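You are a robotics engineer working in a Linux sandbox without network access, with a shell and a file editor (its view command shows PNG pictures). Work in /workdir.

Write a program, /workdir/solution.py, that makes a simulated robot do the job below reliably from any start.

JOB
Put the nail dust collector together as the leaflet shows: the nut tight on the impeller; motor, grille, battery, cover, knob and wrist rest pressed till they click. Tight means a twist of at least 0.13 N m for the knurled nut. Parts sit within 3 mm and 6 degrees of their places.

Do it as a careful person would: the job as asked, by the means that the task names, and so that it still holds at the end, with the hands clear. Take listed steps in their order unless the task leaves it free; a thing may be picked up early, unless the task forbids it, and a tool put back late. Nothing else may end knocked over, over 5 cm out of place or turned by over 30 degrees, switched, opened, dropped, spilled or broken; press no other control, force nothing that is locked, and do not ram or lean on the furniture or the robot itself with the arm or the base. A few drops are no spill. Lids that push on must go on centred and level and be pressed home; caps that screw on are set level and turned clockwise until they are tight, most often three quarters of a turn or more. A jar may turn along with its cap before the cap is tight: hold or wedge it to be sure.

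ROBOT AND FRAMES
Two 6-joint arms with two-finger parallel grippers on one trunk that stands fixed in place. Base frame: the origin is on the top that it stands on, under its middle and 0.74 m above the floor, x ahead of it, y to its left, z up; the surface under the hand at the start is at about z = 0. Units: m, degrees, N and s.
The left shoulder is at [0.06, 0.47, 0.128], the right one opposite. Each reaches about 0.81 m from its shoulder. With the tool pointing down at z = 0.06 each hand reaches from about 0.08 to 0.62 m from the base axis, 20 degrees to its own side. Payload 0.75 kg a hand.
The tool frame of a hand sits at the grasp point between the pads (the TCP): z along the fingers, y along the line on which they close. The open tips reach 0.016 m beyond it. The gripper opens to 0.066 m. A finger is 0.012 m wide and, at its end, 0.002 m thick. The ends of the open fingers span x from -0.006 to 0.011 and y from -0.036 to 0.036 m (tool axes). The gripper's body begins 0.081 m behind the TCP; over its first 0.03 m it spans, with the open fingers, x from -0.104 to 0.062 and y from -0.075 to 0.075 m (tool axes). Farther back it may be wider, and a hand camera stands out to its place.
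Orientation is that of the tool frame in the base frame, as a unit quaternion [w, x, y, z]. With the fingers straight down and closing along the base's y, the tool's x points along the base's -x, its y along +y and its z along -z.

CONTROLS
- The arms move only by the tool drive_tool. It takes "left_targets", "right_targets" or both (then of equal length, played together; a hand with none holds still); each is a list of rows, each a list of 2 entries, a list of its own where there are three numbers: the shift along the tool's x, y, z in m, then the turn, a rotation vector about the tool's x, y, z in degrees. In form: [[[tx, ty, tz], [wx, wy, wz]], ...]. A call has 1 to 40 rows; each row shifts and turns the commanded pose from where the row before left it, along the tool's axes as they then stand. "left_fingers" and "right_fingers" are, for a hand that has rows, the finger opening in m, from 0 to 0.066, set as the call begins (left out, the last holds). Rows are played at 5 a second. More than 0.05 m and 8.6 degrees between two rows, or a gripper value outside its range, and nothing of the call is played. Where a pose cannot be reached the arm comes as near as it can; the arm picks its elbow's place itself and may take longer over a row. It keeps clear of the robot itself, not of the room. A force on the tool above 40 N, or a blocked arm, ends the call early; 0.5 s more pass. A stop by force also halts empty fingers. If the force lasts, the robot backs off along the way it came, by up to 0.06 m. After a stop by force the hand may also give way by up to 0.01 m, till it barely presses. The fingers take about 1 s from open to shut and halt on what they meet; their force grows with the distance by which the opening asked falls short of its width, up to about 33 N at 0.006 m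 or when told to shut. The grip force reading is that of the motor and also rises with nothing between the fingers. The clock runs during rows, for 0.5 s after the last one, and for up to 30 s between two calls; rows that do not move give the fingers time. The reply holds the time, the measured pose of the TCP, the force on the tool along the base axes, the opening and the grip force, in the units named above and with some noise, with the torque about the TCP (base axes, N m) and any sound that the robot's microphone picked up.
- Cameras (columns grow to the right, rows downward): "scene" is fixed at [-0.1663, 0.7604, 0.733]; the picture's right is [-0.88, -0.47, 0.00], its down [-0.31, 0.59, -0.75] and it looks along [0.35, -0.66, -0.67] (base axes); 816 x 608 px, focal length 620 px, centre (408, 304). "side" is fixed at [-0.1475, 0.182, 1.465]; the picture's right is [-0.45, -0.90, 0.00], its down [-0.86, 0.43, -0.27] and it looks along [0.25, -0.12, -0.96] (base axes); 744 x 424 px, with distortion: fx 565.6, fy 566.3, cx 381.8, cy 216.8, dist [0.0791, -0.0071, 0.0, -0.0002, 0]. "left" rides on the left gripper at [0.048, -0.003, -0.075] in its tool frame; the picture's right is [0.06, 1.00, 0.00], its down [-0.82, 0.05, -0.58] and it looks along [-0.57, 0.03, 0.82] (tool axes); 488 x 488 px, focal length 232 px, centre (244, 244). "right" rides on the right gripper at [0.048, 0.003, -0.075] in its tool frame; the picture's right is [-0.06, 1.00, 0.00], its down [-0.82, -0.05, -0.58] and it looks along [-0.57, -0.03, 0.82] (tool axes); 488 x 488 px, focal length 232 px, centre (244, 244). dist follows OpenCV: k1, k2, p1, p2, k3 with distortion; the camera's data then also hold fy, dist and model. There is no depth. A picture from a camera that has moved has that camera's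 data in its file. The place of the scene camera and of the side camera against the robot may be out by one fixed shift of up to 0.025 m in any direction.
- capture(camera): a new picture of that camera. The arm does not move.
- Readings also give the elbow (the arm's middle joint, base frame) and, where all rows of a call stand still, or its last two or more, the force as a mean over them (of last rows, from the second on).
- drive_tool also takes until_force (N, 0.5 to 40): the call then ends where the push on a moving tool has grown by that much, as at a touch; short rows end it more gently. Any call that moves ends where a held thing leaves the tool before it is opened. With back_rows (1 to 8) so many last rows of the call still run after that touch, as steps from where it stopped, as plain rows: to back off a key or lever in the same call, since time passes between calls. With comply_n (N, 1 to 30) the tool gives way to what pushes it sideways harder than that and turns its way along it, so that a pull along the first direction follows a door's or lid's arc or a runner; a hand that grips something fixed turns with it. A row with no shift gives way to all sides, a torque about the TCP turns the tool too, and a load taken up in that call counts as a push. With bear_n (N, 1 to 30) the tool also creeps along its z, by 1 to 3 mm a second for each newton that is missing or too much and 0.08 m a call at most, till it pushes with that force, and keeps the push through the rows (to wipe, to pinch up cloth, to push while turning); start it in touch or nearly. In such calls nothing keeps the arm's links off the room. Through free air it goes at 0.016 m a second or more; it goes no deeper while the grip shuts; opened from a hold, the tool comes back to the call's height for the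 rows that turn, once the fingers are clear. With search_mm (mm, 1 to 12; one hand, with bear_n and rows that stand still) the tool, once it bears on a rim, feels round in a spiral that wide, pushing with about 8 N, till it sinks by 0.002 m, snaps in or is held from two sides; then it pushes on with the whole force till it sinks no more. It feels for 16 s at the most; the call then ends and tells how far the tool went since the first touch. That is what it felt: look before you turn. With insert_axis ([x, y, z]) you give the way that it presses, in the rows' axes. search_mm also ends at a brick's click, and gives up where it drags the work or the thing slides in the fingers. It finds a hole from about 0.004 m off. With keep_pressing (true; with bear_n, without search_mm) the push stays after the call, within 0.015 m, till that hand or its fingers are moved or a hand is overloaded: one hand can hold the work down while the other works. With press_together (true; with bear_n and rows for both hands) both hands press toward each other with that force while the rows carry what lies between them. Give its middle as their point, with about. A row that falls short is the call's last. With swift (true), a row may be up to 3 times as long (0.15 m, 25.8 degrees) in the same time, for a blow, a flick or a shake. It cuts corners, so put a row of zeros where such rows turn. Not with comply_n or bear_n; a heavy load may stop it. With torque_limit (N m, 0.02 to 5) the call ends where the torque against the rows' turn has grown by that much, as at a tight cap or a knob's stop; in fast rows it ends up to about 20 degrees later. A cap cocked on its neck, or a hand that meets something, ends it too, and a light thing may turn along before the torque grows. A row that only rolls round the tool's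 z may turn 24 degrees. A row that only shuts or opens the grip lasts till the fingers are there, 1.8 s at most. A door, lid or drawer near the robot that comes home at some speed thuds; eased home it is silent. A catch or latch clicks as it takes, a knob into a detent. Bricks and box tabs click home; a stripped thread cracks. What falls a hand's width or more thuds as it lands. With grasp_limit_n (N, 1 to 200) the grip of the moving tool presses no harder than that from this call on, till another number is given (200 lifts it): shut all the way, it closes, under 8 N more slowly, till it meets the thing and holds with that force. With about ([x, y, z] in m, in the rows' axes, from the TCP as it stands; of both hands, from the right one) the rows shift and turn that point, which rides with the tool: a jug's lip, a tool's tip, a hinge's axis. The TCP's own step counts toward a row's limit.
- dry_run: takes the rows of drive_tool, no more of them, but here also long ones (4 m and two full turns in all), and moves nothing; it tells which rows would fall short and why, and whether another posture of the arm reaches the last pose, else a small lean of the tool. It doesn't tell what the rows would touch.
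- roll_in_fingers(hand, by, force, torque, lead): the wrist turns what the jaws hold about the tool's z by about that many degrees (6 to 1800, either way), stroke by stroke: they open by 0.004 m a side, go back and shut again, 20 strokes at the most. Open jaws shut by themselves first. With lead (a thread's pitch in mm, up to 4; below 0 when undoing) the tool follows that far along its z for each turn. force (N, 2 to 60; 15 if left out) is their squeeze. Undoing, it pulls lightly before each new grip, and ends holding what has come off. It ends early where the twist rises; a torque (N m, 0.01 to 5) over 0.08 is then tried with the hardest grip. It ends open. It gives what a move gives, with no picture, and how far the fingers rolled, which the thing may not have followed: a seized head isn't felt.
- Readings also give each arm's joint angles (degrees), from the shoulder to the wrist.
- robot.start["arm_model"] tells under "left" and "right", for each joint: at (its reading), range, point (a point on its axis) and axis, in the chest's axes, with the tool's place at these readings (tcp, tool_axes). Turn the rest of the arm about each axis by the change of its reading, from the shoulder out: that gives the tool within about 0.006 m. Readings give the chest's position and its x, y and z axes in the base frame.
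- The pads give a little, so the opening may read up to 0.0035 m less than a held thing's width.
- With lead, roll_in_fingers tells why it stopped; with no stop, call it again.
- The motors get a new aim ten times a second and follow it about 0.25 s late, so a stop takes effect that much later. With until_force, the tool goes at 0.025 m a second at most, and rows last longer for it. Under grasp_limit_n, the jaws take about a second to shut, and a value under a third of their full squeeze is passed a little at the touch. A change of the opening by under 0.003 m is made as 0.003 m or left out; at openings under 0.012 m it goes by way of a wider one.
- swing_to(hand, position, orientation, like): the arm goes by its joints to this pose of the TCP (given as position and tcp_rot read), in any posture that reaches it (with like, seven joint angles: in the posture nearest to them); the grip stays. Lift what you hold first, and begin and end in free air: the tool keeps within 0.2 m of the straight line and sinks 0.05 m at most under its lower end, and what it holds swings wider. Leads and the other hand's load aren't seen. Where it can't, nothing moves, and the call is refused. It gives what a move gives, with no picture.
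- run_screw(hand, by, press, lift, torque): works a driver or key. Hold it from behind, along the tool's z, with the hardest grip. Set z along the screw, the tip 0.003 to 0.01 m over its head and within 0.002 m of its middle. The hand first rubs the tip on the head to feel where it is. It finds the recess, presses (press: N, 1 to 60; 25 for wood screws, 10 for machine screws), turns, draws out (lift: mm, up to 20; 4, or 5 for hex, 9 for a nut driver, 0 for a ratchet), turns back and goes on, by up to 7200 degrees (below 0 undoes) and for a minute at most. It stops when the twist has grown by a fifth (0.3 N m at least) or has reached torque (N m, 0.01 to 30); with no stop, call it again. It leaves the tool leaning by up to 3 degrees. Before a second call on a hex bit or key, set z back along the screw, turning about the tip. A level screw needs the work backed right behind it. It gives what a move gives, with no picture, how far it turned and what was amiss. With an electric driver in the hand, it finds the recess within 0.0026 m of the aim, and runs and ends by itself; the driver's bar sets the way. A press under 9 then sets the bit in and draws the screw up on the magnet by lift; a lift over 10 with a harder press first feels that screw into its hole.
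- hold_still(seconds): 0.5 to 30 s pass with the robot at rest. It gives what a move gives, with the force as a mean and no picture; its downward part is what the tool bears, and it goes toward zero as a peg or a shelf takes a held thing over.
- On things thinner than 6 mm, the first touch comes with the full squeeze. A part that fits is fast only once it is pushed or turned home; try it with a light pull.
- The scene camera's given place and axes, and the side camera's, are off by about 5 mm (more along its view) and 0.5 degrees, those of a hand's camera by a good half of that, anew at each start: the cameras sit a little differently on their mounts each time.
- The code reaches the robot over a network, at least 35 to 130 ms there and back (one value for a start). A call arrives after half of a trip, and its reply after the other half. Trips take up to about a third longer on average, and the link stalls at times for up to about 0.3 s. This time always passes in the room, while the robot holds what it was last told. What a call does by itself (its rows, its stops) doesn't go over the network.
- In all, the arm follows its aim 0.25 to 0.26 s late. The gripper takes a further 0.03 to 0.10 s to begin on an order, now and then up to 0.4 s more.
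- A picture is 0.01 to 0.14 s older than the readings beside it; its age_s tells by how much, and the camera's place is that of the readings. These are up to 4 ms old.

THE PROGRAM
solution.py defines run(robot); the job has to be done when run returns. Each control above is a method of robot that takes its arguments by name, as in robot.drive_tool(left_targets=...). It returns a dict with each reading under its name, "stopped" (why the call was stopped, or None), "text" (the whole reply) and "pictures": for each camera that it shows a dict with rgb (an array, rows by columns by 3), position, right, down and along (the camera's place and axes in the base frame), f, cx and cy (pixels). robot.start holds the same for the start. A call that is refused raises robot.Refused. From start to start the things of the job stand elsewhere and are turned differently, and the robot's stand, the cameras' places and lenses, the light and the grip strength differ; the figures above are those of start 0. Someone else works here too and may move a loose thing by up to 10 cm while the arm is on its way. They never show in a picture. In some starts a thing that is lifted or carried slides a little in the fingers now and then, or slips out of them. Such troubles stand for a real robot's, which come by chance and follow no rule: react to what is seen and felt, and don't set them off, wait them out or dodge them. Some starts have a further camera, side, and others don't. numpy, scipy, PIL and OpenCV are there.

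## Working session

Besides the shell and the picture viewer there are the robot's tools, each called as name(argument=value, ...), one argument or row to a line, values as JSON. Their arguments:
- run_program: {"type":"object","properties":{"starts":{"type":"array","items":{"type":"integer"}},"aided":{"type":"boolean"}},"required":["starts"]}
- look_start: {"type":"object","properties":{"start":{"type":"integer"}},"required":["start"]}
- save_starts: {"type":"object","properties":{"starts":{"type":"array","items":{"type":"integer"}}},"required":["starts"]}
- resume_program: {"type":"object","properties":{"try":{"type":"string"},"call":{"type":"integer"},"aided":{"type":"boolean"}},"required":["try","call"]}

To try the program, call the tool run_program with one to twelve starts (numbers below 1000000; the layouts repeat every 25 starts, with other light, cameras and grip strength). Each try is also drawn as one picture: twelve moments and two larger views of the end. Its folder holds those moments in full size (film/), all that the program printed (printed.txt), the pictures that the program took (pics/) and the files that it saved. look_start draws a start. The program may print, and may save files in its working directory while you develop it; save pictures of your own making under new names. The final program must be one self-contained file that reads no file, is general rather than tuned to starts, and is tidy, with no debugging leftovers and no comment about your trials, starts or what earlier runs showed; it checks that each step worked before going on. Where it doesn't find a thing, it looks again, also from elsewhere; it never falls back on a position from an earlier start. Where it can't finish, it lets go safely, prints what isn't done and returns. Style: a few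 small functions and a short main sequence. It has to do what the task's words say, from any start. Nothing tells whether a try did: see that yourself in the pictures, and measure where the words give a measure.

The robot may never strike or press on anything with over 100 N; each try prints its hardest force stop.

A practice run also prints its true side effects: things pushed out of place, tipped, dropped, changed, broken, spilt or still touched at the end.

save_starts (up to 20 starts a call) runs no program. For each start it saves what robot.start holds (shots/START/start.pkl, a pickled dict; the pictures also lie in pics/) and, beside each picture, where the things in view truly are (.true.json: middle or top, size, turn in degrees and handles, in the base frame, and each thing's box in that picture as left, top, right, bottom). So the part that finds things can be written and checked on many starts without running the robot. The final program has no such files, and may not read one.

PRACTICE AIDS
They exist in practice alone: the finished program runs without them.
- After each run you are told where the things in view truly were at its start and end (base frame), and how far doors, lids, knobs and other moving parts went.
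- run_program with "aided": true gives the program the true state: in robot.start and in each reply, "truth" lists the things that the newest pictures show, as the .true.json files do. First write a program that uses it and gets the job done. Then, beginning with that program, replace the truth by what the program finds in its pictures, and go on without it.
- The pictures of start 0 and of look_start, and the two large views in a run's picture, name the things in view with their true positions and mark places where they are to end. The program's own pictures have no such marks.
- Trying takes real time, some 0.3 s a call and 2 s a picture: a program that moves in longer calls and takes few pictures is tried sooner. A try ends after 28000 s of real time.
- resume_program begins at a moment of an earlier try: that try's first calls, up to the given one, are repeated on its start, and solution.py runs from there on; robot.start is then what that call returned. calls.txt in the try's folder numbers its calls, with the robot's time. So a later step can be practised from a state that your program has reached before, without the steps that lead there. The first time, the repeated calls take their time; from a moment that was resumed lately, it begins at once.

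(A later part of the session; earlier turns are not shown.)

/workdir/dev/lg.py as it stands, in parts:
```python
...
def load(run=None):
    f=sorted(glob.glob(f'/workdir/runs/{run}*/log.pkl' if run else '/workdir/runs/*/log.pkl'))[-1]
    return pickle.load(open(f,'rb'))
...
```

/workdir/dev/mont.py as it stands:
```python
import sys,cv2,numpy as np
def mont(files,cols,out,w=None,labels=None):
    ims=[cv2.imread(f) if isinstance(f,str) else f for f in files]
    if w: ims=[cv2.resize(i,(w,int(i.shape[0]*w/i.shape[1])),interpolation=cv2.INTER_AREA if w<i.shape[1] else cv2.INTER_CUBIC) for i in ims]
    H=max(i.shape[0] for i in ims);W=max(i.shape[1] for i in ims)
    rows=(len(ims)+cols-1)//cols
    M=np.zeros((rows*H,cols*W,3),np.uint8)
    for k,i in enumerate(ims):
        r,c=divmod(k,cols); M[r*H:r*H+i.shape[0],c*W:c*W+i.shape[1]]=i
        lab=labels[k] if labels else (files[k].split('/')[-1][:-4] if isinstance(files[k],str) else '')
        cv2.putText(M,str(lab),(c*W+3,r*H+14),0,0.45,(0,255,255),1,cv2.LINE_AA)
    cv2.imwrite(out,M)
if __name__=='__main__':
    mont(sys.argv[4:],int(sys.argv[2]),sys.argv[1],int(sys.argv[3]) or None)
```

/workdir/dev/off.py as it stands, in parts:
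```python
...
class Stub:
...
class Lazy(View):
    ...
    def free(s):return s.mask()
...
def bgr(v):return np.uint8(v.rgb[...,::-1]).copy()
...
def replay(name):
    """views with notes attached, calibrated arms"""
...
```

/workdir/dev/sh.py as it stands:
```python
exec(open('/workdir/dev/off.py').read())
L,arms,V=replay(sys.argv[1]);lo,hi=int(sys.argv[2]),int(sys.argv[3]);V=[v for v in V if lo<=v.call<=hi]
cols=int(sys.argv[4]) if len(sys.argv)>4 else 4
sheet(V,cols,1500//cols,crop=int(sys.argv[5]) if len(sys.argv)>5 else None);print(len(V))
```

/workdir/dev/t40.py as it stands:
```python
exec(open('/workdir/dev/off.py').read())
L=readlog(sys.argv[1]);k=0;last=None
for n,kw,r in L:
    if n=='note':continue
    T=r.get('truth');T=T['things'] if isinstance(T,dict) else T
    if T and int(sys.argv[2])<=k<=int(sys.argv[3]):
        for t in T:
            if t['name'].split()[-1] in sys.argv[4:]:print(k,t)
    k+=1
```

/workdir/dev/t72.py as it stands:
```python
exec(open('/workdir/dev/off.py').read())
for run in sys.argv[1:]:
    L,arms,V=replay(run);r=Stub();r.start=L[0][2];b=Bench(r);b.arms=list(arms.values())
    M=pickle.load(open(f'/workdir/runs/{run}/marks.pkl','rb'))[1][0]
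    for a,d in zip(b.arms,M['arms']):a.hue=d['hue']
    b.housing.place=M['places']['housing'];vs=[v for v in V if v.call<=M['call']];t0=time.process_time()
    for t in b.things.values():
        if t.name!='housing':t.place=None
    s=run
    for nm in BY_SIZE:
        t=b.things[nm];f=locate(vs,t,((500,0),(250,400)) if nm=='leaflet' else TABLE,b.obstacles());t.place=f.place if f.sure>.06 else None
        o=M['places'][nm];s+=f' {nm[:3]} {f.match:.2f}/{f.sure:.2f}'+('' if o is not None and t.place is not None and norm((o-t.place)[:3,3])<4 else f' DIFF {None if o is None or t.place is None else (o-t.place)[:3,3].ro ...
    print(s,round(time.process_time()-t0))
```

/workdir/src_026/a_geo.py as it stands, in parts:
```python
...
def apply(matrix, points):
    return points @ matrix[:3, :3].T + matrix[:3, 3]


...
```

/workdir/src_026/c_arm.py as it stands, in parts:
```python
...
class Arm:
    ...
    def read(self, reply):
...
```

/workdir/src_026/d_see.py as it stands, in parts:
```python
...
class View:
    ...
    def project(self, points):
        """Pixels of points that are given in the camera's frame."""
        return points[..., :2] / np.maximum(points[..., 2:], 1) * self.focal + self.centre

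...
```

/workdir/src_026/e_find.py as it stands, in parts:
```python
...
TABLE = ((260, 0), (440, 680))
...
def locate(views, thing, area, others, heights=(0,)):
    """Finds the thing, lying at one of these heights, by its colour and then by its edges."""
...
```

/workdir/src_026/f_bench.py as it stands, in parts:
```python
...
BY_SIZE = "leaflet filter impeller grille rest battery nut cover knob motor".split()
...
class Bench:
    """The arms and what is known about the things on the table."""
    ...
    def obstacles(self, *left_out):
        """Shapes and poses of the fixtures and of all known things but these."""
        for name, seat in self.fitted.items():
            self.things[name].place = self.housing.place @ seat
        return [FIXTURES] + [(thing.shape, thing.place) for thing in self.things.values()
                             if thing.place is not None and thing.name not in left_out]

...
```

run_program(
  starts=[30,31,33,36,37,39,40,41],
  aided=true,
)

```text
start 30: the program ran to its end; ended at 987 s after 445 calls; force stops 0; side effects: none; picture: runs/028_start30/film.png
truly, at the start (base frame, m): fan impeller middle [0.368, 0.201, 0.006], turned 155.0 degrees; pleated filter middle [0.076, 0.159, 0.013], turned -49.0 degrees; fan motor middle [0.202, -0.275, 0.015], turned 168.0 degrees; knurled nut middle [0.408, -0.278, 0.005], turned -69.0 degrees; intake grille middle [0.286, 0.435, 0.009], turned 98.0 degrees; battery pack middle [0.485, 0.014, 0.021], turned -12.0 degrees; battery cover middle [0.353, -0.2, 0.008], turned 178.0 degrees; fan knob middle [0.492, -0.151, 0.008], turned 7.0 degrees; wrist rest middle [0.493, -0.275, 0.013], turned 108.0 degrees; dust collector housing middle [0.31, 0.0, 0.041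], turned -90.0 degrees; dust collector leaflet middle [0.658, 0.057, 0.133], turned -89.0 degrees
truly, at the end (base frame, m): fan impeller middle [0.289, 0.029, 0.03], turned -23.0 degrees; pleated filter middle [0.289, 0.028, 0.061], turned -89.0 degrees; fan motor middle [0.288, 0.029, 0.026], turned 91.0 degrees; knurled nut middle [0.288, 0.029, 0.041], turned -52.0 degrees; intake grille middle [0.288, 0.029, 0.072], turned 1.0 degrees; battery pack middle [0.308, -0.072, 0.061], turned -89.0 degrees; battery cover middle [0.308, -0.072, 0.078], turned 91.0 degrees; fan knob middle [0.241, -0.073, 0.078], turned 40.0 degrees; wrist rest middle [0.38, 0.0, 0.083], turned 91.0 degrees

motor r 8.4 via 144; 
motor r 4.9  179; tap [-1. -0.8 -1.3]; in [-0.6 0.4 1.1]; p 18;  snap; 
impeller l 0.2  236; tap [-0.2 0.8 -6.4]; in [-0.5 0.8 -1.4]; seen [-0.2 0.3 -1.6] 0 0.77;  ; 
nut r 2.9  287; gauge [0.6 1.1 -2.1]; tap [-0.3 -0.5 -3.7]; 5; 1; -1; -2; -1; -2; -1; -1; -2; -3; -2; -2; 1; 1; 2; 2; 1; 0; 0; -0; -3; -2; -2; -1; 0 STALL; tighten [0.16 0.16 0.14 0.1 0.1 0.12 0.07 0.04 0.02 0.04 0.06 0.05 0.12 0.22 0.18 0.22 0.19] 0.11 22.4;  ; 
filter l 0.2  650; tap [0.2 1.9 -2.7]; in [1.2 1.1 1.3]; seen [0.5 -0.4 -1.1] 1 0.81;  ; 
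grille l 0.1  691; tap [0.3 2.5 -2.3]; in [0.6 2.3 2.5]; SHOVE [-0.5 2.4 1.5] True; p 18; p 27; snap ; 
battery r 4.8  760; tap [1.4 -0.7 -8.4]; in [2.1 -0.4 3.8]; p 18;  snap; 
cover r 0.4  826; tap [-0.2 0. -7.4]; in [0.5 0.6 0.7]; p 18;  snap; 
knob r 0.2  895; tap [0.1 0.1 -7.2]; in [0.3 0.3 2.6]; p 18;  snap; 
rest r 2.4  943; tap [-0.4 0.1 -4.6]; in [-0.4 0.3 -0.1]; p 18; p 27;  snap; 
calls 445 time 987 cpu 100 MB 364

start 31: the program ran to its end; ended at 307 s after 119 calls; force stops 0; side effects: none; picture: runs/028_start31/film.png
truly, at the start (base frame, m): fan impeller middle [0.421, 0.205, 0.006], turned -107.0 degrees; pleated filter middle [0.192, 0.205, 0.013], turned -92.0 degrees; fan motor middle [0.153, -0.117, 0.015], turned -127.0 degrees; knurled nut middle [0.272, -0.385, 0.005], turned 41.0 degrees; intake grille middle [0.284, 0.394, 0.009], turned 85.0 degrees; battery pack middle [0.319, -0.205, 0.021], turned 65.0 degrees; battery cover middle [0.475, -0.049, 0.008], turned 104.0 degrees; fan knob middle [0.067, -0.218, 0.008], turned 142.0 degrees; wrist rest middle [0.443, -0.353, 0.013], turned -109.0 degrees; dust collector housing middle [0.31, 0.0, 0.041], turned -90.0 degrees; dust collector leaflet middle [0.653, 0.043, 0.133], turned -93.0 degrees
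truly, at the end (base frame, m): fan impeller middle [0.421, 0.205, 0.006], turned -107.0 degrees; pleated filter middle [0.192, 0.205, 0.013], turned -92.0 degrees; fan motor middle [0.29, 0.03, 0.027], turned 180.0 degrees; knurled nut middle [0.272, -0.385, 0.005], turned 41.0 degrees; intake grille middle [0.284, 0.394, 0.009], turned 85.0 degrees; battery pack middle [0.319, -0.205, 0.021], turned 65.0 degrees; battery cover middle [0.475, -0.049, 0.008], turned 104.0 degrees; fan knob middle [0.067, -0.218, 0.008], turned 142.0 degrees; wrist rest middle [0.443, -0.353, 0.013], turned -109.0 degrees

motor r 8.5 via 141; 
motor r 4.9  183; Trouble with the motor: it slipped out of the fingers.

SEARCH; Not done: motor, impeller, nut, filter, grille, battery, cover, knob, rest (no hand can get at it).

calls 119 time 307 cpu 113 MB 365

start 33: the program ran to its end; ended at 1229 s after 578 calls; force stops 0; side effects: none; picture: runs/028_start33/film.png
truly, at the start (base frame, m): fan impeller middle [0.402, 0.208, 0.006], turned -158.0 degrees; pleated filter middle [0.216, 0.31, 0.013], turned 16.0 degrees; fan motor middle [0.095, -0.093, 0.015], turned 6.0 degrees; knurled nut middle [0.026, -0.121, 0.005], turned 49.0 degrees; intake grille middle [0.427, 0.428, 0.009], turned 19.0 degrees; battery pack middle [0.244, -0.435, 0.021], turned 41.0 degrees; battery cover middle [0.298, -0.212, 0.008], turned -118.0 degrees; fan knob middle [0.159, -0.258, 0.008], turned -8.0 degrees; wrist rest middle [0.431, -0.117, 0.013], turned -102.0 degrees; dust collector housing middle [0.26, 0.0, 0.041], turned -90.0 degrees; dust collector leaflet middle [0.6, -0.012, 0.133], turned -88.0 degrees
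truly, at the end (base frame, m): fan impeller middle [0.238, 0.029, 0.03], turned 172.0 degrees; pleated filter middle [0.238, 0.028, 0.061], turned -89.0 degrees; fan motor middle [0.238, 0.028, 0.026], turned -178.0 degrees; knurled nut middle [0.238, 0.028, 0.041], turned 56.0 degrees; intake grille middle [0.238, 0.028, 0.072], turned 1.0 degrees; battery pack middle [0.258, -0.072, 0.061], turned 91.0 degrees; battery cover middle [0.258, -0.072, 0.078], turned -89.0 degrees; fan knob middle [0.191, -0.074, 0.078], turned -7.0 degrees; wrist rest middle [0.33, 0.0, 0.083], turned -89.0 degrees

motor r 9.0 via 142; 
motor r 4.7  184; tap [-0.4 0.2 -5.5]; in [-0.6 0.5 -0.4]; p 18;  snap; 
impeller l 0.2  240; tap [-0.2 1.1 -6.7]; in [0.1 1. -1.2]; seen [-0.2 0.3 -1.3] 1 0.76;  ; 
nut r 2.5  295; gauge [0.3 0.9 -1.9]; tap [0.  1.3 -0.1]; tap [-0. -0.3 -4.1]; 4; -0; -2; -2; -3; -3; -2; -2; -2; -1; -1; -0; -0; 1; 1; 1; -0; -1; -1; -0; -1; -2; -2; -0; 0 STALL; tighten [0.17 0.14 0.15 0.13 0.14 0.04 0.12 0.19 0.14 0.16 0.22 0.22 0.22] 0.09 22.3;  ; 
filter l 0.3  667; tap [-0.4 0.2 -6.3]; in [0.1 -0.4 -1.5]; seen [-0.5 0.8 -1. ] 0 0.73;  ; 
grille l 0.1  734; tap [0.8 0.1 -1.3]; in [0.8 0.1 2.9]; SHOVE [0.7 0.1 1.8] False; tap [-0.8 -0.5 -0. ]; in [-0.8 -0.9 5. ]; SHOVE [0. -2.6 2.5] False; tap [0.1 -1.2 -1.7]; in [-0.2 -2.1 2.4]; SHOVE [0.2 -2.  2.5] False; tap [-0.1 -1.7 -0.8]; in [0.2 -3.  1.8]; p 18; p 27; p 35; UNCLICKED [-0.2 -2.8 2.5] False; Trouble with the grille: it does not go in.

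SEARCH; 
grille l 0.1  982; tap [0.6 0.6 -4.7]; in [0.8 0.1 -0. ]; p 18; p 27; snap ; 
battery r 0.6  1032; tap [-0.9 -0.2 -5.1]; in [-0.5 0.2 4.4]; p 18;  snap; 
cover r 0.8  1084; tap [0.6 0.2 -4.3]; in [0.2 0.5 0.9]; p 18;  snap; 
knob r 0.0  1121; tap [0.1 0.3 -5.8]; in [0.3 0.4 0.8]; p 18;  snap; 
rest r 0.7  1174; tap [-0.3 -2.3 -7.3]; in [0.3 -1.8 1.1]; p 18; p 27;  snap; 
calls 578 time 1229 cpu 130 MB 362

start 36: the program ran to its end; ended at 1071 s after 507 calls; force stops 1, the hardest at 42 N; side effects: none; picture: runs/028_start36/film.png
truly, at the start (base frame, m): fan impeller middle [0.337, 0.238, 0.006], turned 49.0 degrees; pleated filter middle [0.085, 0.253, 0.013], turned 135.0 degrees; fan motor middle [0.32, -0.366, 0.015], turned 26.0 degrees; knurled nut middle [0.147, -0.276, 0.005], turned 122.0 degrees; intake grille middle [0.322, 0.434, 0.009], turned -67.0 degrees; battery pack middle [0.076, -0.223, 0.021], turned 72.0 degrees; battery cover middle [0.169, -0.353, 0.008], turned -144.0 degrees; fan knob middle [0.403, -0.06, 0.008], turned -163.0 degrees; wrist rest middle [0.29, -0.226, 0.013], turned 102.0 degrees; dust collector housing middle [0.21, 0.0, 0.041], turned -90.0 degrees; dust collector leaflet middle [0.554, 0.029, 0.133], turned -90.0 degrees
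truly, at the end (base frame, m): fan impeller middle [0.188, 0.029, 0.03], turned 1.0 degrees; pleated filter middle [0.188, 0.029, 0.061], turned 91.0 degrees; fan motor middle [0.188, 0.029, 0.026], turned -1.0 degrees; knurled nut middle [0.188, 0.029, 0.041], turned 78.0 degrees; intake grille middle [0.188, 0.029, 0.072], turned -89.0 degrees; battery pack middle [0.208, -0.072, 0.061], turned -89.0 degrees; battery cover middle [0.208, -0.072, 0.078], turned 91.0 degrees; fan knob middle [0.141, -0.073, 0.078], turned -148.0 degrees; wrist rest middle [0.28, 0.0, 0.083], turned 91.0 degrees

motor r 7.5 via 140; 
motor r 4.5  178; tap [-0.5 -0.4 -4.3]; in [-0.5 -0.4 0.5]; p 18;  snap; 
impeller l 0.1  252; Trouble with the impeller: it has been moved.

impeller l 0.1  265; tap [0.2 1.1 -6.7]; in [0.  0.7 -1. ]; seen [-0.  0.4 -1.2] 1 0.68;  ; 
nut r 2.2  322; gauge [0.4 1.2 -2.2]; tap [-0.1 -0.6 -3.7]; 4 POP; p 18; p 27; p 35; -2; -2; -1; -0; 0; 0; 0; 1; 1; 1; 0; 1; 0; 0; 0; -0; 0; 0; 0; -0; -1; -0; -1; -0 STALL; tighten [0.13 0.16 0.15 0.17 0.18 0.18 0.16 0.16 0.11 0.1 0.09 0.08 0.04 0.03 0.07 0.1 0.12 0.17 0.2 0.25 0.  0.25 0.22 0.28] 0.09 22.5; p 18;  popsnappopsnap; 
filter l 0.1  685; tap [-0.3 3.7 -5.6]; in [0.4 1.7 6.4]; SHOVE [-0.2 0.9 -0.7] True; seen [0.1 0.7 0. ] 2 0.71;  ; 
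grille l 0.1  738; tap [-0.8 0.7 -3.8]; in [-0.6 0.3 0.8]; p 18; p 27; snap ; 
battery r 0.8  798; tap [-1.3 -0.2 -4.6]; in [0.1 -0.1 4.4]; p 18;  snap; 
cover r 4.1 via 868; 
cover r 0.4  896; tap [-0.4 -0.6 -7.7]; in [0.4 0.6 0.7]; p 18;  snap; 
knob r 0.1  945; tap [-0. -0.3 -6.6]; in [0.2 0.2 1.1]; p 18;  snap; 
rest r 0.4  989; tap [0.2 -0.3 0.3]; tap [-0.4 -0.1 0.3]; tap [-0.7 1.5 -7. ]; in [-0.3 2.2 1.8]; p 18; p 27;  snap; 
calls 507 time 1071 cpu 103 MB 359

start 37: the program ran to its end; ended at 1004 s after 452 calls; force stops 0; side effects: none; picture: runs/028_start37/film.png
truly, at the start (base frame, m): fan impeller middle [0.429, 0.232, 0.006], turned -92.0 degrees; pleated filter middle [0.265, 0.263, 0.013], turned 158.0 degrees; fan motor middle [0.495, -0.285, 0.015], turned 162.0 degrees; knurled nut middle [0.21, -0.311, 0.005], turned 161.0 degrees; intake grille middle [0.284, 0.446, 0.009], turned 18.0 degrees; battery pack middle [0.421, -0.212, 0.021], turned 122.0 degrees; battery cover middle [0.409, -0.312, 0.008], turned -147.0 degrees; fan knob middle [0.173, -0.367, 0.008], turned 61.0 degrees; wrist rest middle [0.123, -0.172, 0.013], turned -99.0 degrees; dust collector housing middle [0.31, 0.0, 0.041], turned -90.0 degrees; dust collector leaflet middle [0.62, 0.023, 0.133], turned -91.0 degrees
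truly, at the end (base frame, m): fan impeller middle [0.288, 0.029, 0.03], turned 80.0 degrees; pleated filter middle [0.288, 0.029, 0.061], turned 91.0 degrees; fan motor middle [0.288, 0.029, 0.026], turned -1.0 degrees; knurled nut middle [0.288, 0.029, 0.041], turned 165.0 degrees; intake grille middle [0.288, 0.029, 0.072], turned 1.0 degrees; battery pack middle [0.308, -0.072, 0.061], turned 91.0 degrees; battery cover middle [0.308, -0.072, 0.078], turned -89.0 degrees; fan knob middle [0.241, -0.073, 0.078], turned 77.0 degrees; wrist rest middle [0.38, 0.0, 0.083], turned -89.0 degrees

motor r 8.3 via 156; 
motor r 4.9  195; tap [-0.4 0.3 -5.3]; in [-0.3 0.6 0.6]; p 18;  snap; 
impeller l 0.5  260; tap [0.1 0.1 -6. ]; in [0.2 0.2 0.3]; seen [0.2 -0.3 -1.6] 0 0.77;  ; 
nut r 2.8  335; gauge [0.5 0.7 -1.7]; tap [-0.1 -0.3 -4. ]; 3; -3; -3; -2; -1; -2; -0; -1; -1; 1; -1; -1; -1; 0; -0; 1; 1; 0; 1; 1; 0; -0; -1; -1; -2 STALL; tighten [0.04 0.04 0.11 0.16 0.2  0.14 0.19 0.18 0.25 -0.02 0.18 0.28 0.28 0.22] 0.1 22.3; p 18;  popsnap; 
filter l 0.1  680; tap [-0.  0.6 -4.9]; in [0.4 0.7 0.3]; seen [0.6 -0.6 -0.8] 1 0.81;  ; 
grille l 0.1  740; tap [-0.1 0.2 -4.7]; in [-0.  0.1 -0.1]; p 18; p 27; snap ; 
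battery r 0.2  806; tap [-1.1 -0.5 -7.6]; in [-0.5 -0.5 4.5]; p 18;  snap; 
cover r 0.7  847; tap [-0.6 -0. -4.8]; in [0.2 0.9 1.5]; p 18; p 27;  snap; 
knob r 0.0  897; tap [-0.6 -0.9 -2.8]; in [0.4 0.1 0.3]; p 18;  snap; 
rest r 1.6  935; tap [-0.1 -0.4 -3. ]; in [0.5 0.7 0.4]; p 18; p 27;  snap; 
calls 452 time 1004 cpu 101 MB 361

start 39: the program ran to its end; ended at 1160 s after 533 calls; force stops 0; side effects: none; picture: runs/028_start39/film.png
truly, at the start (base frame, m): fan impeller middle [0.409, 0.337, 0.006], turned 15.0 degrees; pleated filter middle [0.092, 0.223, 0.013], turned 166.0 degrees; fan motor middle [0.085, 0.052, 0.015], turned 161.0 degrees; knurled nut middle [0.23, -0.105, 0.005], turned 149.0 degrees; intake grille middle [0.358, 0.581, 0.009], turned -48.0 degrees; battery pack middle [0.478, 0.131, 0.021], turned 143.0 degrees; battery cover middle [0.296, -0.295, 0.008], turned -139.0 degrees; fan knob middle [0.299, -0.075, 0.008], turned -44.0 degrees; wrist rest middle [0.435, -0.162, 0.013], turned -89.0 degrees; dust collector housing middle [0.31, 0.1, 0.041], turned -90.0 degrees; dust collector leaflet middle [0.643, 0.118, 0.133], turned -92.0 degrees
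truly, at the end (base frame, m): fan impeller middle [0.29, 0.131, 0.03], turned -14.0 degrees; pleated filter middle [0.29, 0.131, 0.061], turned -90.0 degrees; fan motor middle [0.29, 0.131, 0.026], turned 0.0 degrees; knurled nut middle [0.29, 0.131, 0.041], turned 152.0 degrees; intake grille middle [0.29, 0.131, 0.072], turned -90.0 degrees; battery pack middle [0.308, 0.03, 0.061], turned -90.0 degrees; battery cover middle [0.307, 0.03, 0.078], turned 90.0 degrees; fan knob middle [0.24, 0.03, 0.078], turned -29.0 degrees; wrist rest middle [0.381, 0.101, 0.083], turned -91.0 degrees

motor r 13.0 via 139; 
motor l 4.5  190; tap [-0.6 1. -5. ]; in [-0.6 0.9 0.9]; p 18; snap ; 
impeller l 0.2  236; tap [-0.7 0.8 -5.6]; in [-0.  0.9 -1.2]; seen [0.3 0.2 -1.8] 0 0.76;  ; 
nut r 2.6 via 291; 
nut l 2.4  328; gauge [0.4 -0.5 -1.2]; tap [-0.1 0.2 -4.2]; 7; 3; 1; 1; 0; -0; -1; -1; -1; -1; -1; -1; -1; -1; -0; -0; 0; 0; -0; 0; -0; -0; 0; 0; 0 STALL; tighten [0.19 0.2 0.22 0.22] 0.1 22.6;  ; 
filter l 0.2  651; tap [-0.2 0.5 -5.8]; in [0.3 0. -0.4]; seen [-0. -0.5 -1.1] 1 0.74;  ; 
grille l 0.0  716; tap [-0.7 0.5 -3.8]; in [-0.6 0.5 1. ]; p 18; p 27; snap ; 
battery l 1.1  773; tap [-0.9 0.8 -6.6]; in [-0.1 0.3 5.3]; p 18; snap ; 
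cover r 2.9  864; tap [0. -0.5 -7.2]; in [0.8 0.8 0.8]; p 18;  snap; 
knob r 0.5  934; tap [0.3 0.6 -5.2]; in [0.2 0.4 0.9]; p 18;  snap; 
rest r 5.3  988; tap [-0.7 0.5 -0.9]; tap [-1. -0.2 -0.9]; tap [0.5 0.5 -1. ]; tap [-0.1 0.2 -1.2]; p 18; p 27; search;  snap; 
calls 533 time 1160 cpu 113 MB 365

start 40: the program ran to its end; ended at 1055 s after 485 calls; force stops 0; side effects: none; picture: runs/028_start40/film.png
truly, at the start (base frame, m): fan impeller middle [0.439, 0.107, 0.006], turned -115.0 degrees; pleated filter middle [0.157, 0.141, 0.013], turned 105.0 degrees; fan motor middle [0.058, -0.169, 0.015], turned 153.0 degrees; knurled nut middle [0.463, -0.112, 0.005], turned -174.0 degrees; intake grille middle [0.459, 0.307, 0.009], turned -170.0 degrees; battery pack middle [0.187, -0.348, 0.021], turned 41.0 degrees; battery cover middle [0.427, -0.323, 0.008], turned -43.0 degrees; fan knob middle [0.338, -0.304, 0.008], turned -1.0 degrees; wrist rest middle [0.257, -0.471, 0.013], turned -20.0 degrees; dust collector housing middle [0.31, -0.1, 0.041], turned -90.0 degrees; dust collector leaflet middle [0.627, -0.142, 0.133], turned -90.0 degrees
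truly, at the end (base frame, m): fan impeller middle [0.289, -0.07, 0.03], turned -143.0 degrees; pleated filter middle [0.289, -0.071, 0.061], turned 90.0 degrees; fan motor middle [0.289, -0.07, 0.026], turned 1.0 degrees; knurled nut middle [0.289, -0.07, 0.041], turned -155.0 degrees; intake grille middle [0.289, -0.07, 0.072], turned -180.0 degrees; battery pack middle [0.308, -0.171, 0.061], turned 90.0 degrees; battery cover middle [0.308, -0.171, 0.078], turned -90.0 degrees; fan knob middle [0.241, -0.172, 0.078], turned 30.0 degrees; wrist rest middle [0.38, -0.1, 0.083], turned 90.0 degrees; dust collector housing middle [0.309, -0.1, 0.041], turned -90.0 degrees

motor r 7.4 via 146; 
motor r 4.5  183; tap [-0.6 -0.7 -3.2]; in [-0.1 -0.2 2.8]; p 18;  snap; 
impeller l 2.0  245; tap [-0.6 1. -4.9]; in [-0.2 -0.1 0.9]; seen [-0.2 0.5 -1.4] 0 0.64;  ; 
nut r 2.2  316; gauge [0.3 0.4 -0.8]; tap [0.2 -0.2 -4.4]; 4; 1; 0; -1; -1; -2; -2; -2; -1; -1; -1; -1; -0; -0; 0; 0; -0; 0; -0; -0; -0; -0; -0; -1; -0 STALL; tighten [0.14 0.15 0.19 0.14 0.21 0.23 0.22] 0.12 22.5;  ; 
filter l 1.7  648; tap [0.7 1.5 -4.5]; in [0.7 1. -0.8]; seen [0.6 -0.7 -1.1] 1 0.8;  ; 
grille l 1.7  739; tap [0.7 -0.3 0.1]; in [0.8 -0.5 5.1]; SHOVE [1.6 -2.6 4.9] False; tap [-0.8 0.8 -3.8]; in [-0.7 0.8 0.8]; p 18; p 27; snap ; 
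battery r 2.6  829; tap [-0.4 -0.3 -6.2]; in [0.2 -0.1 3. ]; p 18;  snap; 
cover r 0.2  893; tap [-0.8 -0.1 -5.5]; in [-0.4 -0.3 0.9]; p 18;  snap; 
knob r 0.0  939; tap [-0.1 -0.4 -7.3]; in [0.3 0.4 1.4]; p 18;  snap; 
rest r 0.2  981; tap [0.3 0.6 -1.1]; tap [0.8 -2. -6.6]; in [1.3 -2.  0.5]; p 18; p 27;  snap; 
calls 485 time 1055 cpu 103 MB 365

start 41: the program ran to its end; ended at 1031 s after 461 calls; force stops 0; side effects: none; picture: runs/028_start41/film.png
truly, at the start (base frame, m): fan impeller middle [0.385, 0.309, 0.006], turned -94.0 degrees; pleated filter middle [0.207, 0.285, 0.013], turned 95.0 degrees; fan motor middle [0.123, 0.014, 0.015], turned 179.0 degrees; knurled nut middle [0.187, -0.086, 0.005], turned 118.0 degrees; intake grille middle [0.38, 0.501, 0.009], turned 62.0 degrees; battery pack middle [0.354, -0.28, 0.021], turned -73.0 degrees; battery cover middle [0.287, -0.168, 0.008], turned -150.0 degrees; fan knob middle [0.389, -0.145, 0.008], turned 106.0 degrees; wrist rest middle [0.473, -0.096, 0.013], turned 87.0 degrees; dust collector housing middle [0.31, 0.05, 0.041], turned -90.0 degrees; dust collector leaflet middle [0.623, 0.051, 0.133], turned -86.0 degrees
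truly, at the end (base frame, m): fan impeller middle [0.29, 0.081, 0.03], turned -123.0 degrees; pleated filter middle [0.29, 0.082, 0.061], turned 90.0 degrees; fan motor middle [0.29, 0.081, 0.026], turned 180.0 degrees; knurled nut middle [0.29, 0.081, 0.041], turned -27.0 degrees; intake grille middle [0.29, 0.081, 0.072], turned 0.0 degrees; battery pack middle [0.308, -0.02, 0.061], turned -90.0 degrees; battery cover middle [0.308, -0.02, 0.078], turned 90.0 degrees; fan knob middle [0.241, -0.02, 0.078], turned 137.0 degrees; wrist rest middle [0.381, 0.051, 0.083], turned 90.0 degrees

motor l 9.7 via 151; 
motor l 4.4  205; tap [-0.2 0.4 -5.1]; in [0.1 0.6 0.5]; p 18; snap ; 
impeller l 0.3  274; tap [-0.6 0.9 -6.3]; in [0.5 0. -0.4]; seen [0.3 -0.5 -1.6] 0 0.78;  ; 
nut l 6.4  323; gauge [0.5 -0.8 -1.8]; tap [-0.2 0.3 -4.2]; 5; 2; 0; -0; -1; -1; -1; -2; -1; -1; -1; -1; -0; -0; -0; -0; 0; 0; 0; 0; 0; -0; -0; -1; -1 STALL; tighten [0.14 0.14 0.17 0.18 0.2 0.19 0.26] 0.07 22.4;  ; 
filter l 0.0  647; tap [-0.4 0.2 -6.6]; in [0.5 -0.5 -0.8]; seen [0.6 -0.6 -1.1] 1 0.82;  ; 
grille l 0.0  720; tap [-0.1 -0.3 -4.8]; in [0.1 -0.3 -0.1]; p 18; p 27; snap ; 
battery r 0.6  796; tap [-1.1 -0.4 -7.2]; in [-0.1 -0.  4.2]; p 18;  snap; 
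cover r 0.9  853; tap [-0. -0.5 -7.7]; in [0.4 0.7 0.9]; p 18;  snap; 
knob r 0.0  906; tap [-0.2 -0.3 -6.5]; in [0. -0.  2.2]; p 18;  snap; 
rest r 3.2  954; tap [0.5 1.6 1. ]; tap [1.2 -1.8 -7.7]; in [1.7 -1.1 2.4]; p 18; p 27;  snap; 
calls 461 time 1031 cpu 99 MB 360
```

```bash
cd /workdir; python dev/calls.py 028_start31 76 90 | cut -c1-200; python dev/calls.py 028_start31 105 119 | cut -c1-200 | grep -v "^[0-9]"; python dev/t40.py 028_start31 80 119 motor | awk '{k=$1;$1=""; if($0!=last) print k $0; last=$0}'; python dev/sh.py 028_start31 107 119
```

```text
    load motor m0.64 [ 0.1 -0.1 -0.4] [ 0.2 -0.1  0.1]
    housing  m0.86 [316.2  -6.8  -0.4] [ 0.3  0.6 -0.4] [ 0.3 -0.2  0.1] 143
77 r 12 3.4s tips [299.7  27.1  33.2] z [-0.1  0.3] q5 -7 F [-0.1, -0.7, 1.7] T 0.06 o 28.4 32.9  
78 r 8 2.2s tips [299.3  27.   33.8] z [-0.3  0.1] q5 -7 F [-2.2, -3.7, -1.5] T 0.01 o 28.4 32.8  
79 r 8 2.2s tips [298.4  26.3  35.6] z [-0.5 -0.1] q5 -7 F [-4.7, -9.3, -1.2] T 0.02 o 28.4 33.0  
80 r 8 2.2s tips [298.2  25.8  29.4] z [-0.   0.5] q5 -6 F [-2.3, -3.9, 0.6] T -0.04 o 28.4 32.6  
81 r 8 2.2s tips [298.2  28.1  28.4] z [0.  1.3] q5 -6 F [3.3, 5.9, -0.2] T -0.05 o 28.4 33.1  
82 r 8 2.2s tips [297.   27.   32.7] z [-0.1  0.8] q5 -6 F [0.1, 0.3, 1.9] T -0.04 o 28.4 32.8  
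    load motor m0.56 [0.4 0.3 0.1] [-0.5  1.   1.7]
    housing  m0.78 [315.7  -7.6   0.4] [-0.5 -0.8  0.7] [-0.4  0.1 -0.4] 72
84 r 8 2.7s tips [297.2  26.8  26.9] z [0.4 1.1] q5 -8 F [0.0, 0.7, 1.1] T -0.06 o 28.4 33.4  
85 r 8 2.2s tips [297.5  25.3  26.5] z [0.5 0.7] q5 -8 F [-1.7, -3.7, -0.4] T 0.0 o 28.4 33.4  
86 r 8 2.2s tips [297.   24.9  25.5] z [0.3 0.5] q5 -8 F [-2.7, -4.7, -1.3] T 0.02 o 28.4 33.2  
87 r 8 2.2s tips [298.2  26.1  25.4] z [0.6 0.9] q5 -8 F [1.0, 2.8, -0.5] T 0.0 o 28.4 33.2  
88 r 8 2.4s tips [297.6  26.4  26.5] z [0.5 0.8] q5 -8 F [2.4, 5.4, 1.8] T 0.0 o 4.9 33.0  stopped in row 8 (right hand): the held thing left the tool; the commanded pose is now the measured 
89 r 3 1.4s tips [297.2  25.6  26.6] z [0.5 0.7] q5 -8 F [-1.0, -2.6, -1.0] T -0.01 o 16.7 0.0 right_fingers=0.017 grasp_limit_n=200  
90 r 12 3.0s tips [296.2  24.8 132.3] z [0.4 1.1] q5 -8 F [-4.9, -10.2, -2.8] T 0.04 o 16.7 0.1  
80 {'name': 'fan motor', 'centre': [0.291, 0.03, 0.04], 'size': [0.032, 0.032, 0.04], 'yaw': 180.0, 'tilt': 0, 'foot_top_z': [0.02, 0.061]}
81 {'name': 'fan motor', 'centre': [0.291, 0.032, 0.039], 'size': [0.032, 0.032, 0.04], 'yaw': 180.0, 'tilt': 1, 'foot_top_z': [0.019, 0.06]}
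82 {'name': 'fan motor', 'centre': [0.29, 0.031, 0.044], 'size': [0.032, 0.032, 0.04], 'yaw': 180.0, 'tilt': 1, 'foot_top_z': [0.023, 0.064]}
84 {'name': 'fan motor', 'centre': [0.29, 0.031, 0.038], 'size': [0.032, 0.032, 0.04], 'yaw': -179.0, 'tilt': 1, 'foot_top_z': [0.018, 0.058]}
85 {'name': 'fan motor', 'centre': [0.29, 0.03, 0.037], 'size': [0.032, 0.032, 0.04], 'yaw': -178.0, 'tilt': 1, 'foot_top_z': [0.017, 0.058]}
86 {'name': 'fan motor', 'centre': [0.29, 0.029, 0.037], 'size': [0.032, 0.032, 0.04], 'yaw': -178.0, 'tilt': 1, 'foot_top_z': [0.016, 0.057]}
87 {'name': 'fan motor', 'centre': [0.291, 0.03, 0.036], 'size': [0.032, 0.032, 0.04], 'yaw': -178.0, 'tilt': 1, 'foot_top_z': [0.016, 0.057]}
88 {'name': 'fan motor', 'centre': [0.29, 0.03, 0.027], 'size': [0.032, 0.032, 0.04], 'yaw': 180.0, 'tilt': 0, 'foot_top_z': [0.007, 0.047]}
5
```

View /workdir/dev/m.png

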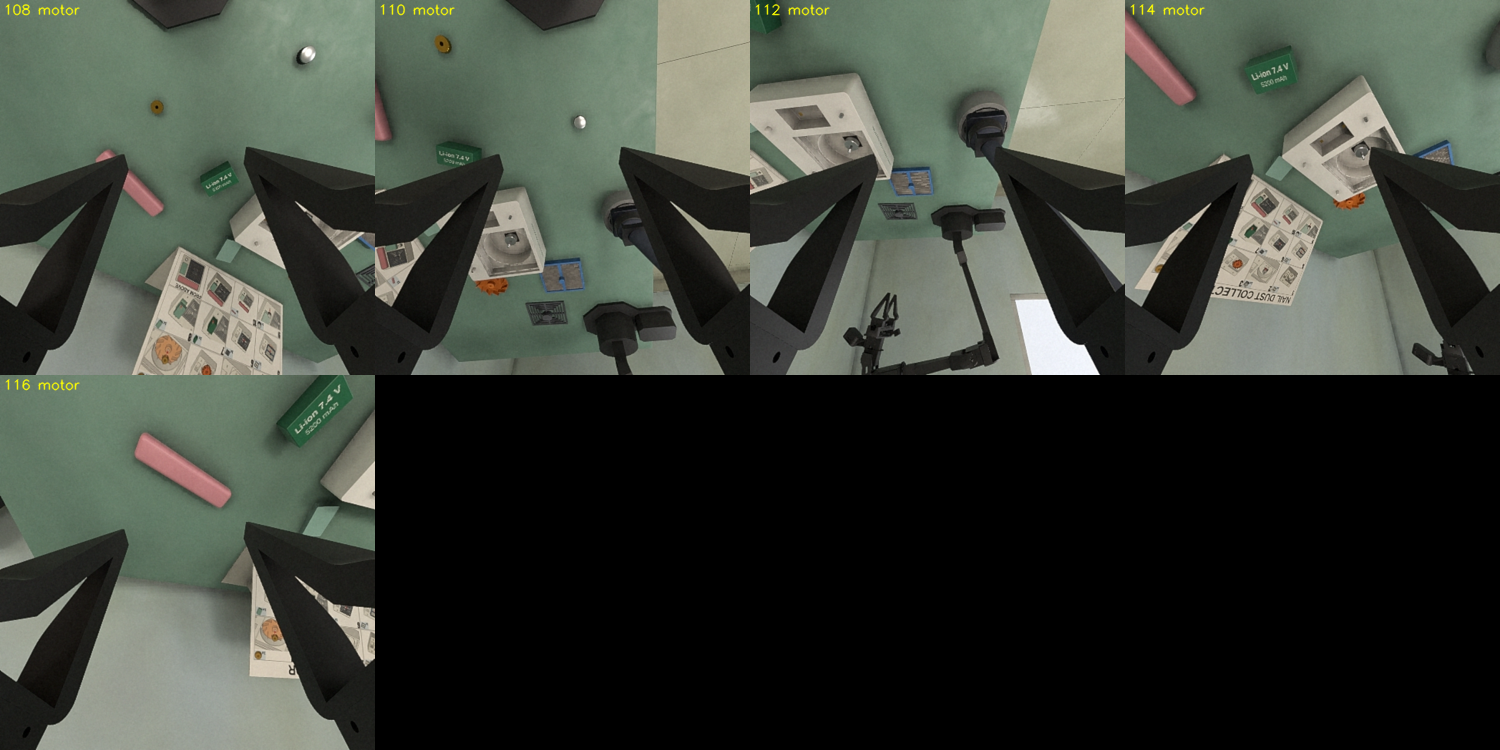

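```bash
cd /workdir && cat > dev/t90.py <<'E'
exec(open('/workdir/dev/off.py').read())
# RUN lo hi fitted... : take stock from these views
run=sys.argv[1];lo,hi=int(sys.argv[2]),int(sys.argv[3])
L,arms,V=replay(run);r=Stub();r.start=L[0][2];b=Bench(r);b.arms=list(arms.values())
M=[m for m in pickle.load(open(f'/workdir/runs/{run}/marks.pkl','rb'))[1] if m['call']<=hi][-1]
for a,d in zip(b.arms,M['arms']):a.hue=d['hue']
b.housing.place=M['places']['housing'];b.fitted=M['fitted'];vs=[v for v in V if lo<=v.call<=hi]
for nm in BY_SIZE:
    if nm in b.fitted:continue
    t=b.things[nm];f=locate(vs,t,((500,0),(250,400)) if nm=='leaflet' else TABLE,b.obstacles());t.place=f.place if f.sure>.04 else None
    print(nm,f'{f.match:.2f}/{f.sure:.2f}',None if f.place is None else (f.place[:3,3].round(),f.place[2,2].round(1)))
E
python dev/t90.py 028_start31 91 119; python dev/t72.py $(ls runs | grep '^02[68]') | cut -c1-220
```

```text
leaflet 0.95/0.61 (array([567.,  36.,  -0.]), np.float64(1.0))
filter 0.90/0.63 (array([201., 199.,  -0.]), np.float64(1.0))
impeller 0.83/0.61 (array([429., 195.,  -0.]), np.float64(1.0))
grille 0.79/0.42 (array([296., 386.,   1.]), np.float64(1.0))
rest 0.74/0.49 (array([ 445., -361.,   -8.]), np.float64(1.0))
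battery 0.73/0.34 (array([ 323., -212.,   -1.]), np.float64(1.0))
nut 0.74/0.52 (array([ 271., -392.,    1.]), np.float64(1.0))
cover 0.76/0.23 (array([480., -60.,  -0.]), np.float64(1.0))
knob 0.71/0.38 (array([  70., -219.,   -1.]), np.float64(1.0))
motor 0.41/0.06 (array([ 564., -152.,   19.]), np.float64(-0.1))
Still running in the background as job /tmp/bash_jobs.1000/8d9b2ade514a (pid 2816).
```

```bash
cat /tmp/bash_jobs.1000/8d9b2ade514a/stdout | tail -17
```

```text
motor 0.41/0.06 (array([ 564., -152.,   19.]), np.float64(-0.1))
026_start17 lea 0.99/0.54 fil 0.93/0.63 imp 0.79/0.57 gri 0.72/0.40 res 0.93/0.74 bat 0.71/0.36 nut 0.84/0.66 cov 0.82/0.34 kno 0.76/0.51 mot 0.56/0.21 38
026_start21 lea 0.90/0.43 fil 0.96/0.69 imp 0.87/0.67 gri 0.70/0.33 res 0.68/0.37 bat 0.68/0.25 nut 0.83/0.59 cov 0.82/0.35 kno 0.72/0.30 mot 0.46/0.11 43
026_start22 lea 0.90/0.60 fil 0.94/0.68 imp 0.86/0.67 gri 0.71/0.33 res 0.81/0.60 bat 0.72/0.34 nut 0.80/0.57 cov 0.77/0.28 kno 0.75/0.32 mot 0.60/0.21 47
026_start23 lea 0.99/0.54 fil 0.98/0.61 imp 0.88/0.69 gri 0.75/0.38 res 0.65/0.32 bat 0.74/0.38 nut 0.89/0.69 cov 0.87/0.37 kno 0.71/0.24 mot 0.60/0.22 48
026_start24 lea 0.95/0.44 fil 0.96/0.65 imp 0.85/0.59 gri 0.76/0.41 res 0.82/0.50 bat 0.59/0.21 nut 0.70/0.42 cov 0.98/0.42 kno 0.75/0.40 mot 0.58/0.18 43
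026_start6 lea 0.83/0.47 fil 0.90/0.60 imp 0.79/0.54 gri 0.64/0.30 res 0.74/0.49 bat 0.69/0.31 nut 0.78/0.57 cov 0.77/0.22 kno 0.78/0.45 mot 0.69/0.29 41
026_start7 lea 0.97/0.43 fil 0.90/0.44 imp 0.79/0.52 gri 0.89/0.56 res 0.80/0.51 DIFF [ 4.  1. -1.] bat 0.72/0.31 nut 0.85/0.64 cov 0.89/0.37 kno 0.74/0.40 mot 0.63/0.20 45
026_start8 lea 0.95/0.48 fil 0.98/0.57 imp 0.85/0.64 gri 0.81/0.50 res 0.82/0.55 bat 0.71/0.31 nut 0.86/0.63 cov 0.74/0.26 kno 0.80/0.48 mot 0.61/0.20 46
028_start30 lea 0.99/0.70 fil 0.96/0.74 imp 0.85/0.63 gri 0.71/0.37 res 0.66/0.36 bat 0.81/0.45 nut 0.80/0.58 cov 0.90/0.34 kno 0.81/0.43 mot 0.61/0.24 49
028_start31 lea 0.82/0.45 fil 0.93/0.64 imp 0.87/0.66 gri 0.79/0.42 res 0.75/0.51 bat 0.72/0.35 nut 0.80/0.60 cov 0.80/0.24 kno 0.81/0.46 mot 0.70/0.27 44
028_start33 lea 0.85/0.38 fil 0.97/0.55 imp 0.85/0.64 gri 0.76/0.42 res 0.76/0.47 bat 0.74/0.39 nut 0.90/0.73 cov 0.75/0.27 kno 0.82/0.48 mot 0.68/0.23 39
028_start36 lea 0.96/0.51 fil 0.97/0.58 imp 0.82/0.61 gri 0.70/0.39 res 0.75/0.44 bat 0.52/0.10 nut 0.83/0.57 cov 0.81/0.32 kno 0.78/0.36 mot 0.61/0.24 42
028_start37 lea 0.71/0.16 fil 0.94/0.68 imp 0.88/0.70 gri 0.70/0.34 res 0.72/0.46 bat 0.74/0.38 nut 0.94/0.78 cov 0.85/0.38 kno 0.85/0.38 mot 0.66/0.28 41
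028_start39 lea 1.00/0.51 fil 0.97/0.65 imp 0.89/0.72 gri 0.78/0.43 res 0.65/0.38 bat 0.68/0.28 nut 0.88/0.69 cov 0.83/0.32 kno 0.70/0.33 mot 0.62/0.22 40
028_start40 lea 0.99/0.48 fil 0.97/0.51 imp 0.75/0.47 gri 0.79/0.46 res 0.80/0.58 bat 0.66/0.21 nut 0.78/0.41 cov 0.74/0.25 kno 0.74/0.39 mot 0.85/0.36 34
028_start41 lea 0.90/0.36 fil 0.97/0.56 imp 0.90/0.72 gri 0.82/0.44 res 0.94/0.69 bat 0.63/0.21 nut 0.83/0.42 cov 0.80/0.28 kno 0.72/0.29 mot 0.78/0.32 38
```

```bash
cd /workdir && cat > dev/t91.py <<'E'
exec(open('/workdir/dev/off.py').read())
ims=[];labs=[]
def crop(v,p,h=60):
    u=v.project(apply(inv(v.camera),p)).astype(int)
    if u.min()<10 or u.max()>478 or v.free[u[1],u[0]]<.5:return None
    im=cv2.copyMakeBorder(bgr(v),h,h,h,h,cv2.BORDER_CONSTANT)[u[1]:u[1]+2*h,u[0]:u[0]+2*h]
    return cv2.resize(im,None,fx=3,fy=3,interpolation=cv2.INTER_CUBIC)
for run,lo,hi,off in(('027_start35',465,480,(-76,-55,78)),('027_start44',562,578,(-63,-48,78)),('028_start31',91,119,(-20,30,20))):
    L,arms,V=replay(run);M=[m for m in pickle.load(open(f'/workdir/runs/{run}/marks.pkl','rb'))[1] if m['call']<=hi][-1]
    p=apply(M['places']['housing'],np.array(off,float));n=0
    for v in V:
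        if lo<=v.call<=hi and (im:=crop(v,p)) is not None and n<4:ims.append(im);labs.append(f'{run[4:]} {v.call}');n+=1
mont(ims,4,'/workdir/dev/m.png',360,labs)
E
python dev/t91.py
```

```text
(no output)
```

View /workdir/dev/m.png

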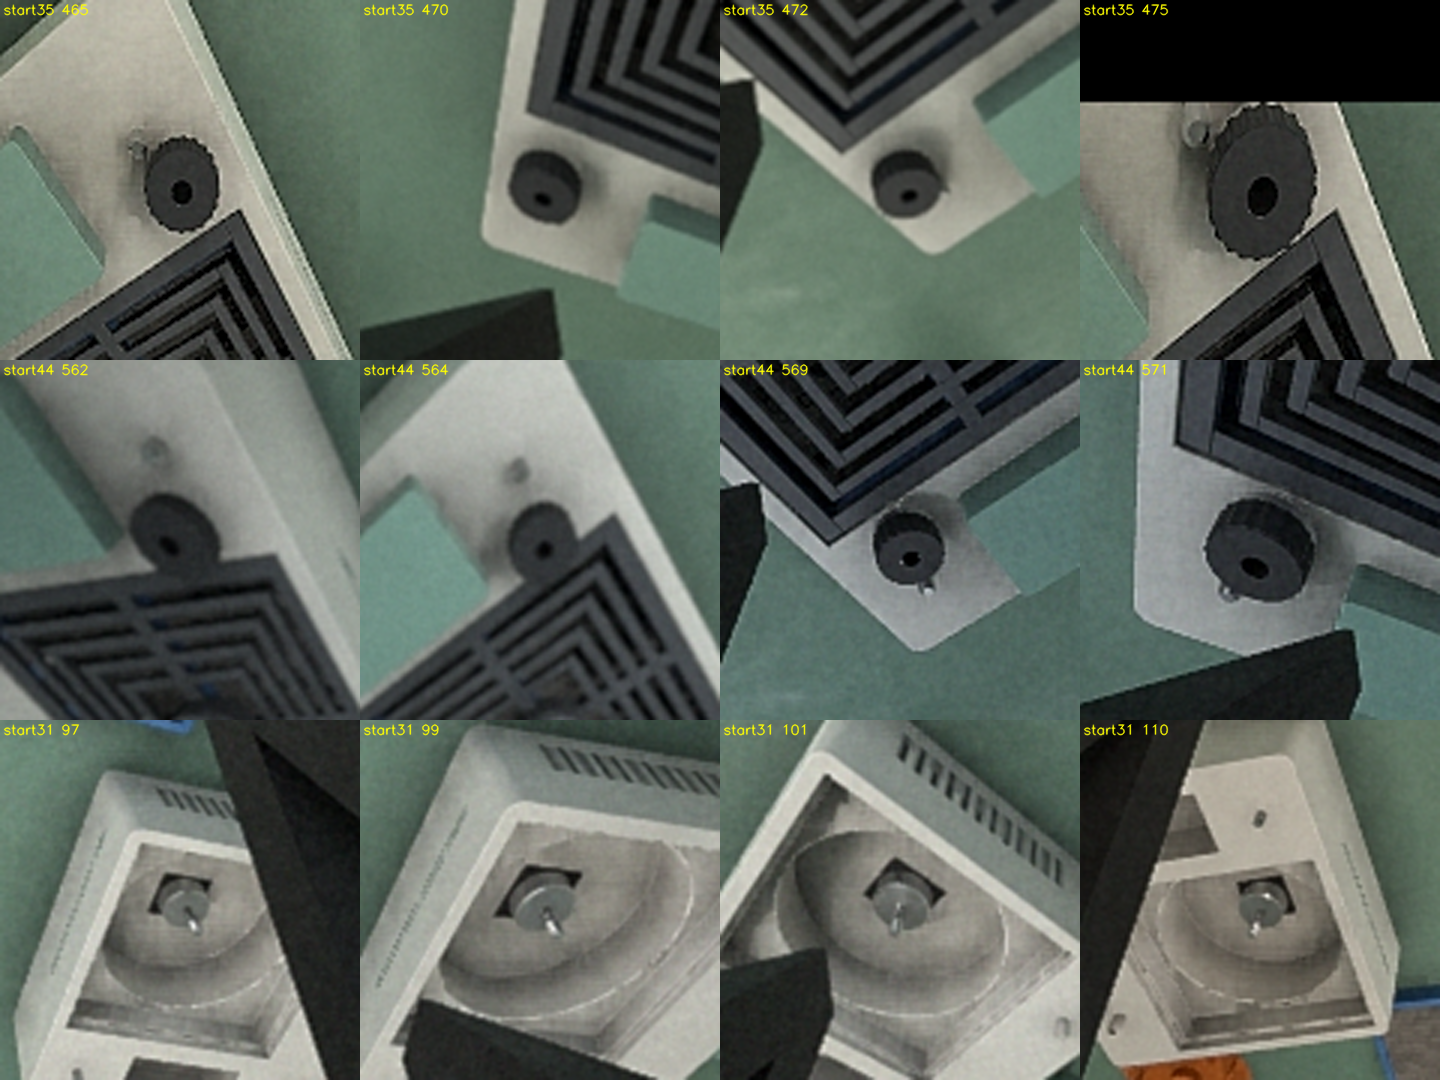

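```bash
cd /workdir && cat > dev/t92.py <<'E'
exec(open('/workdir/dev/off.py').read())
L,arms,V=replay('027_start26');ims=[];labs=[]
for v in V:
    if v.call in(661,659,653,663,665,672):
        u=v.project(apply(inv(v.camera),np.array([411,-226,19.]))).astype(int);h=130
        im=cv2.copyMakeBorder(bgr(v),h,h,h,h,cv2.BORDER_CONSTANT)[u[1]:u[1]+2*h,u[0]:u[0]+2*h]
        ims.append(cv2.resize(im,None,fx=2,fy=2,interpolation=cv2.INTER_CUBIC));labs.append(str(v.call))
mont(ims,3,'/workdir/dev/m.png',520,labs)
E
python dev/t92.py
```

```text
(no output)
```

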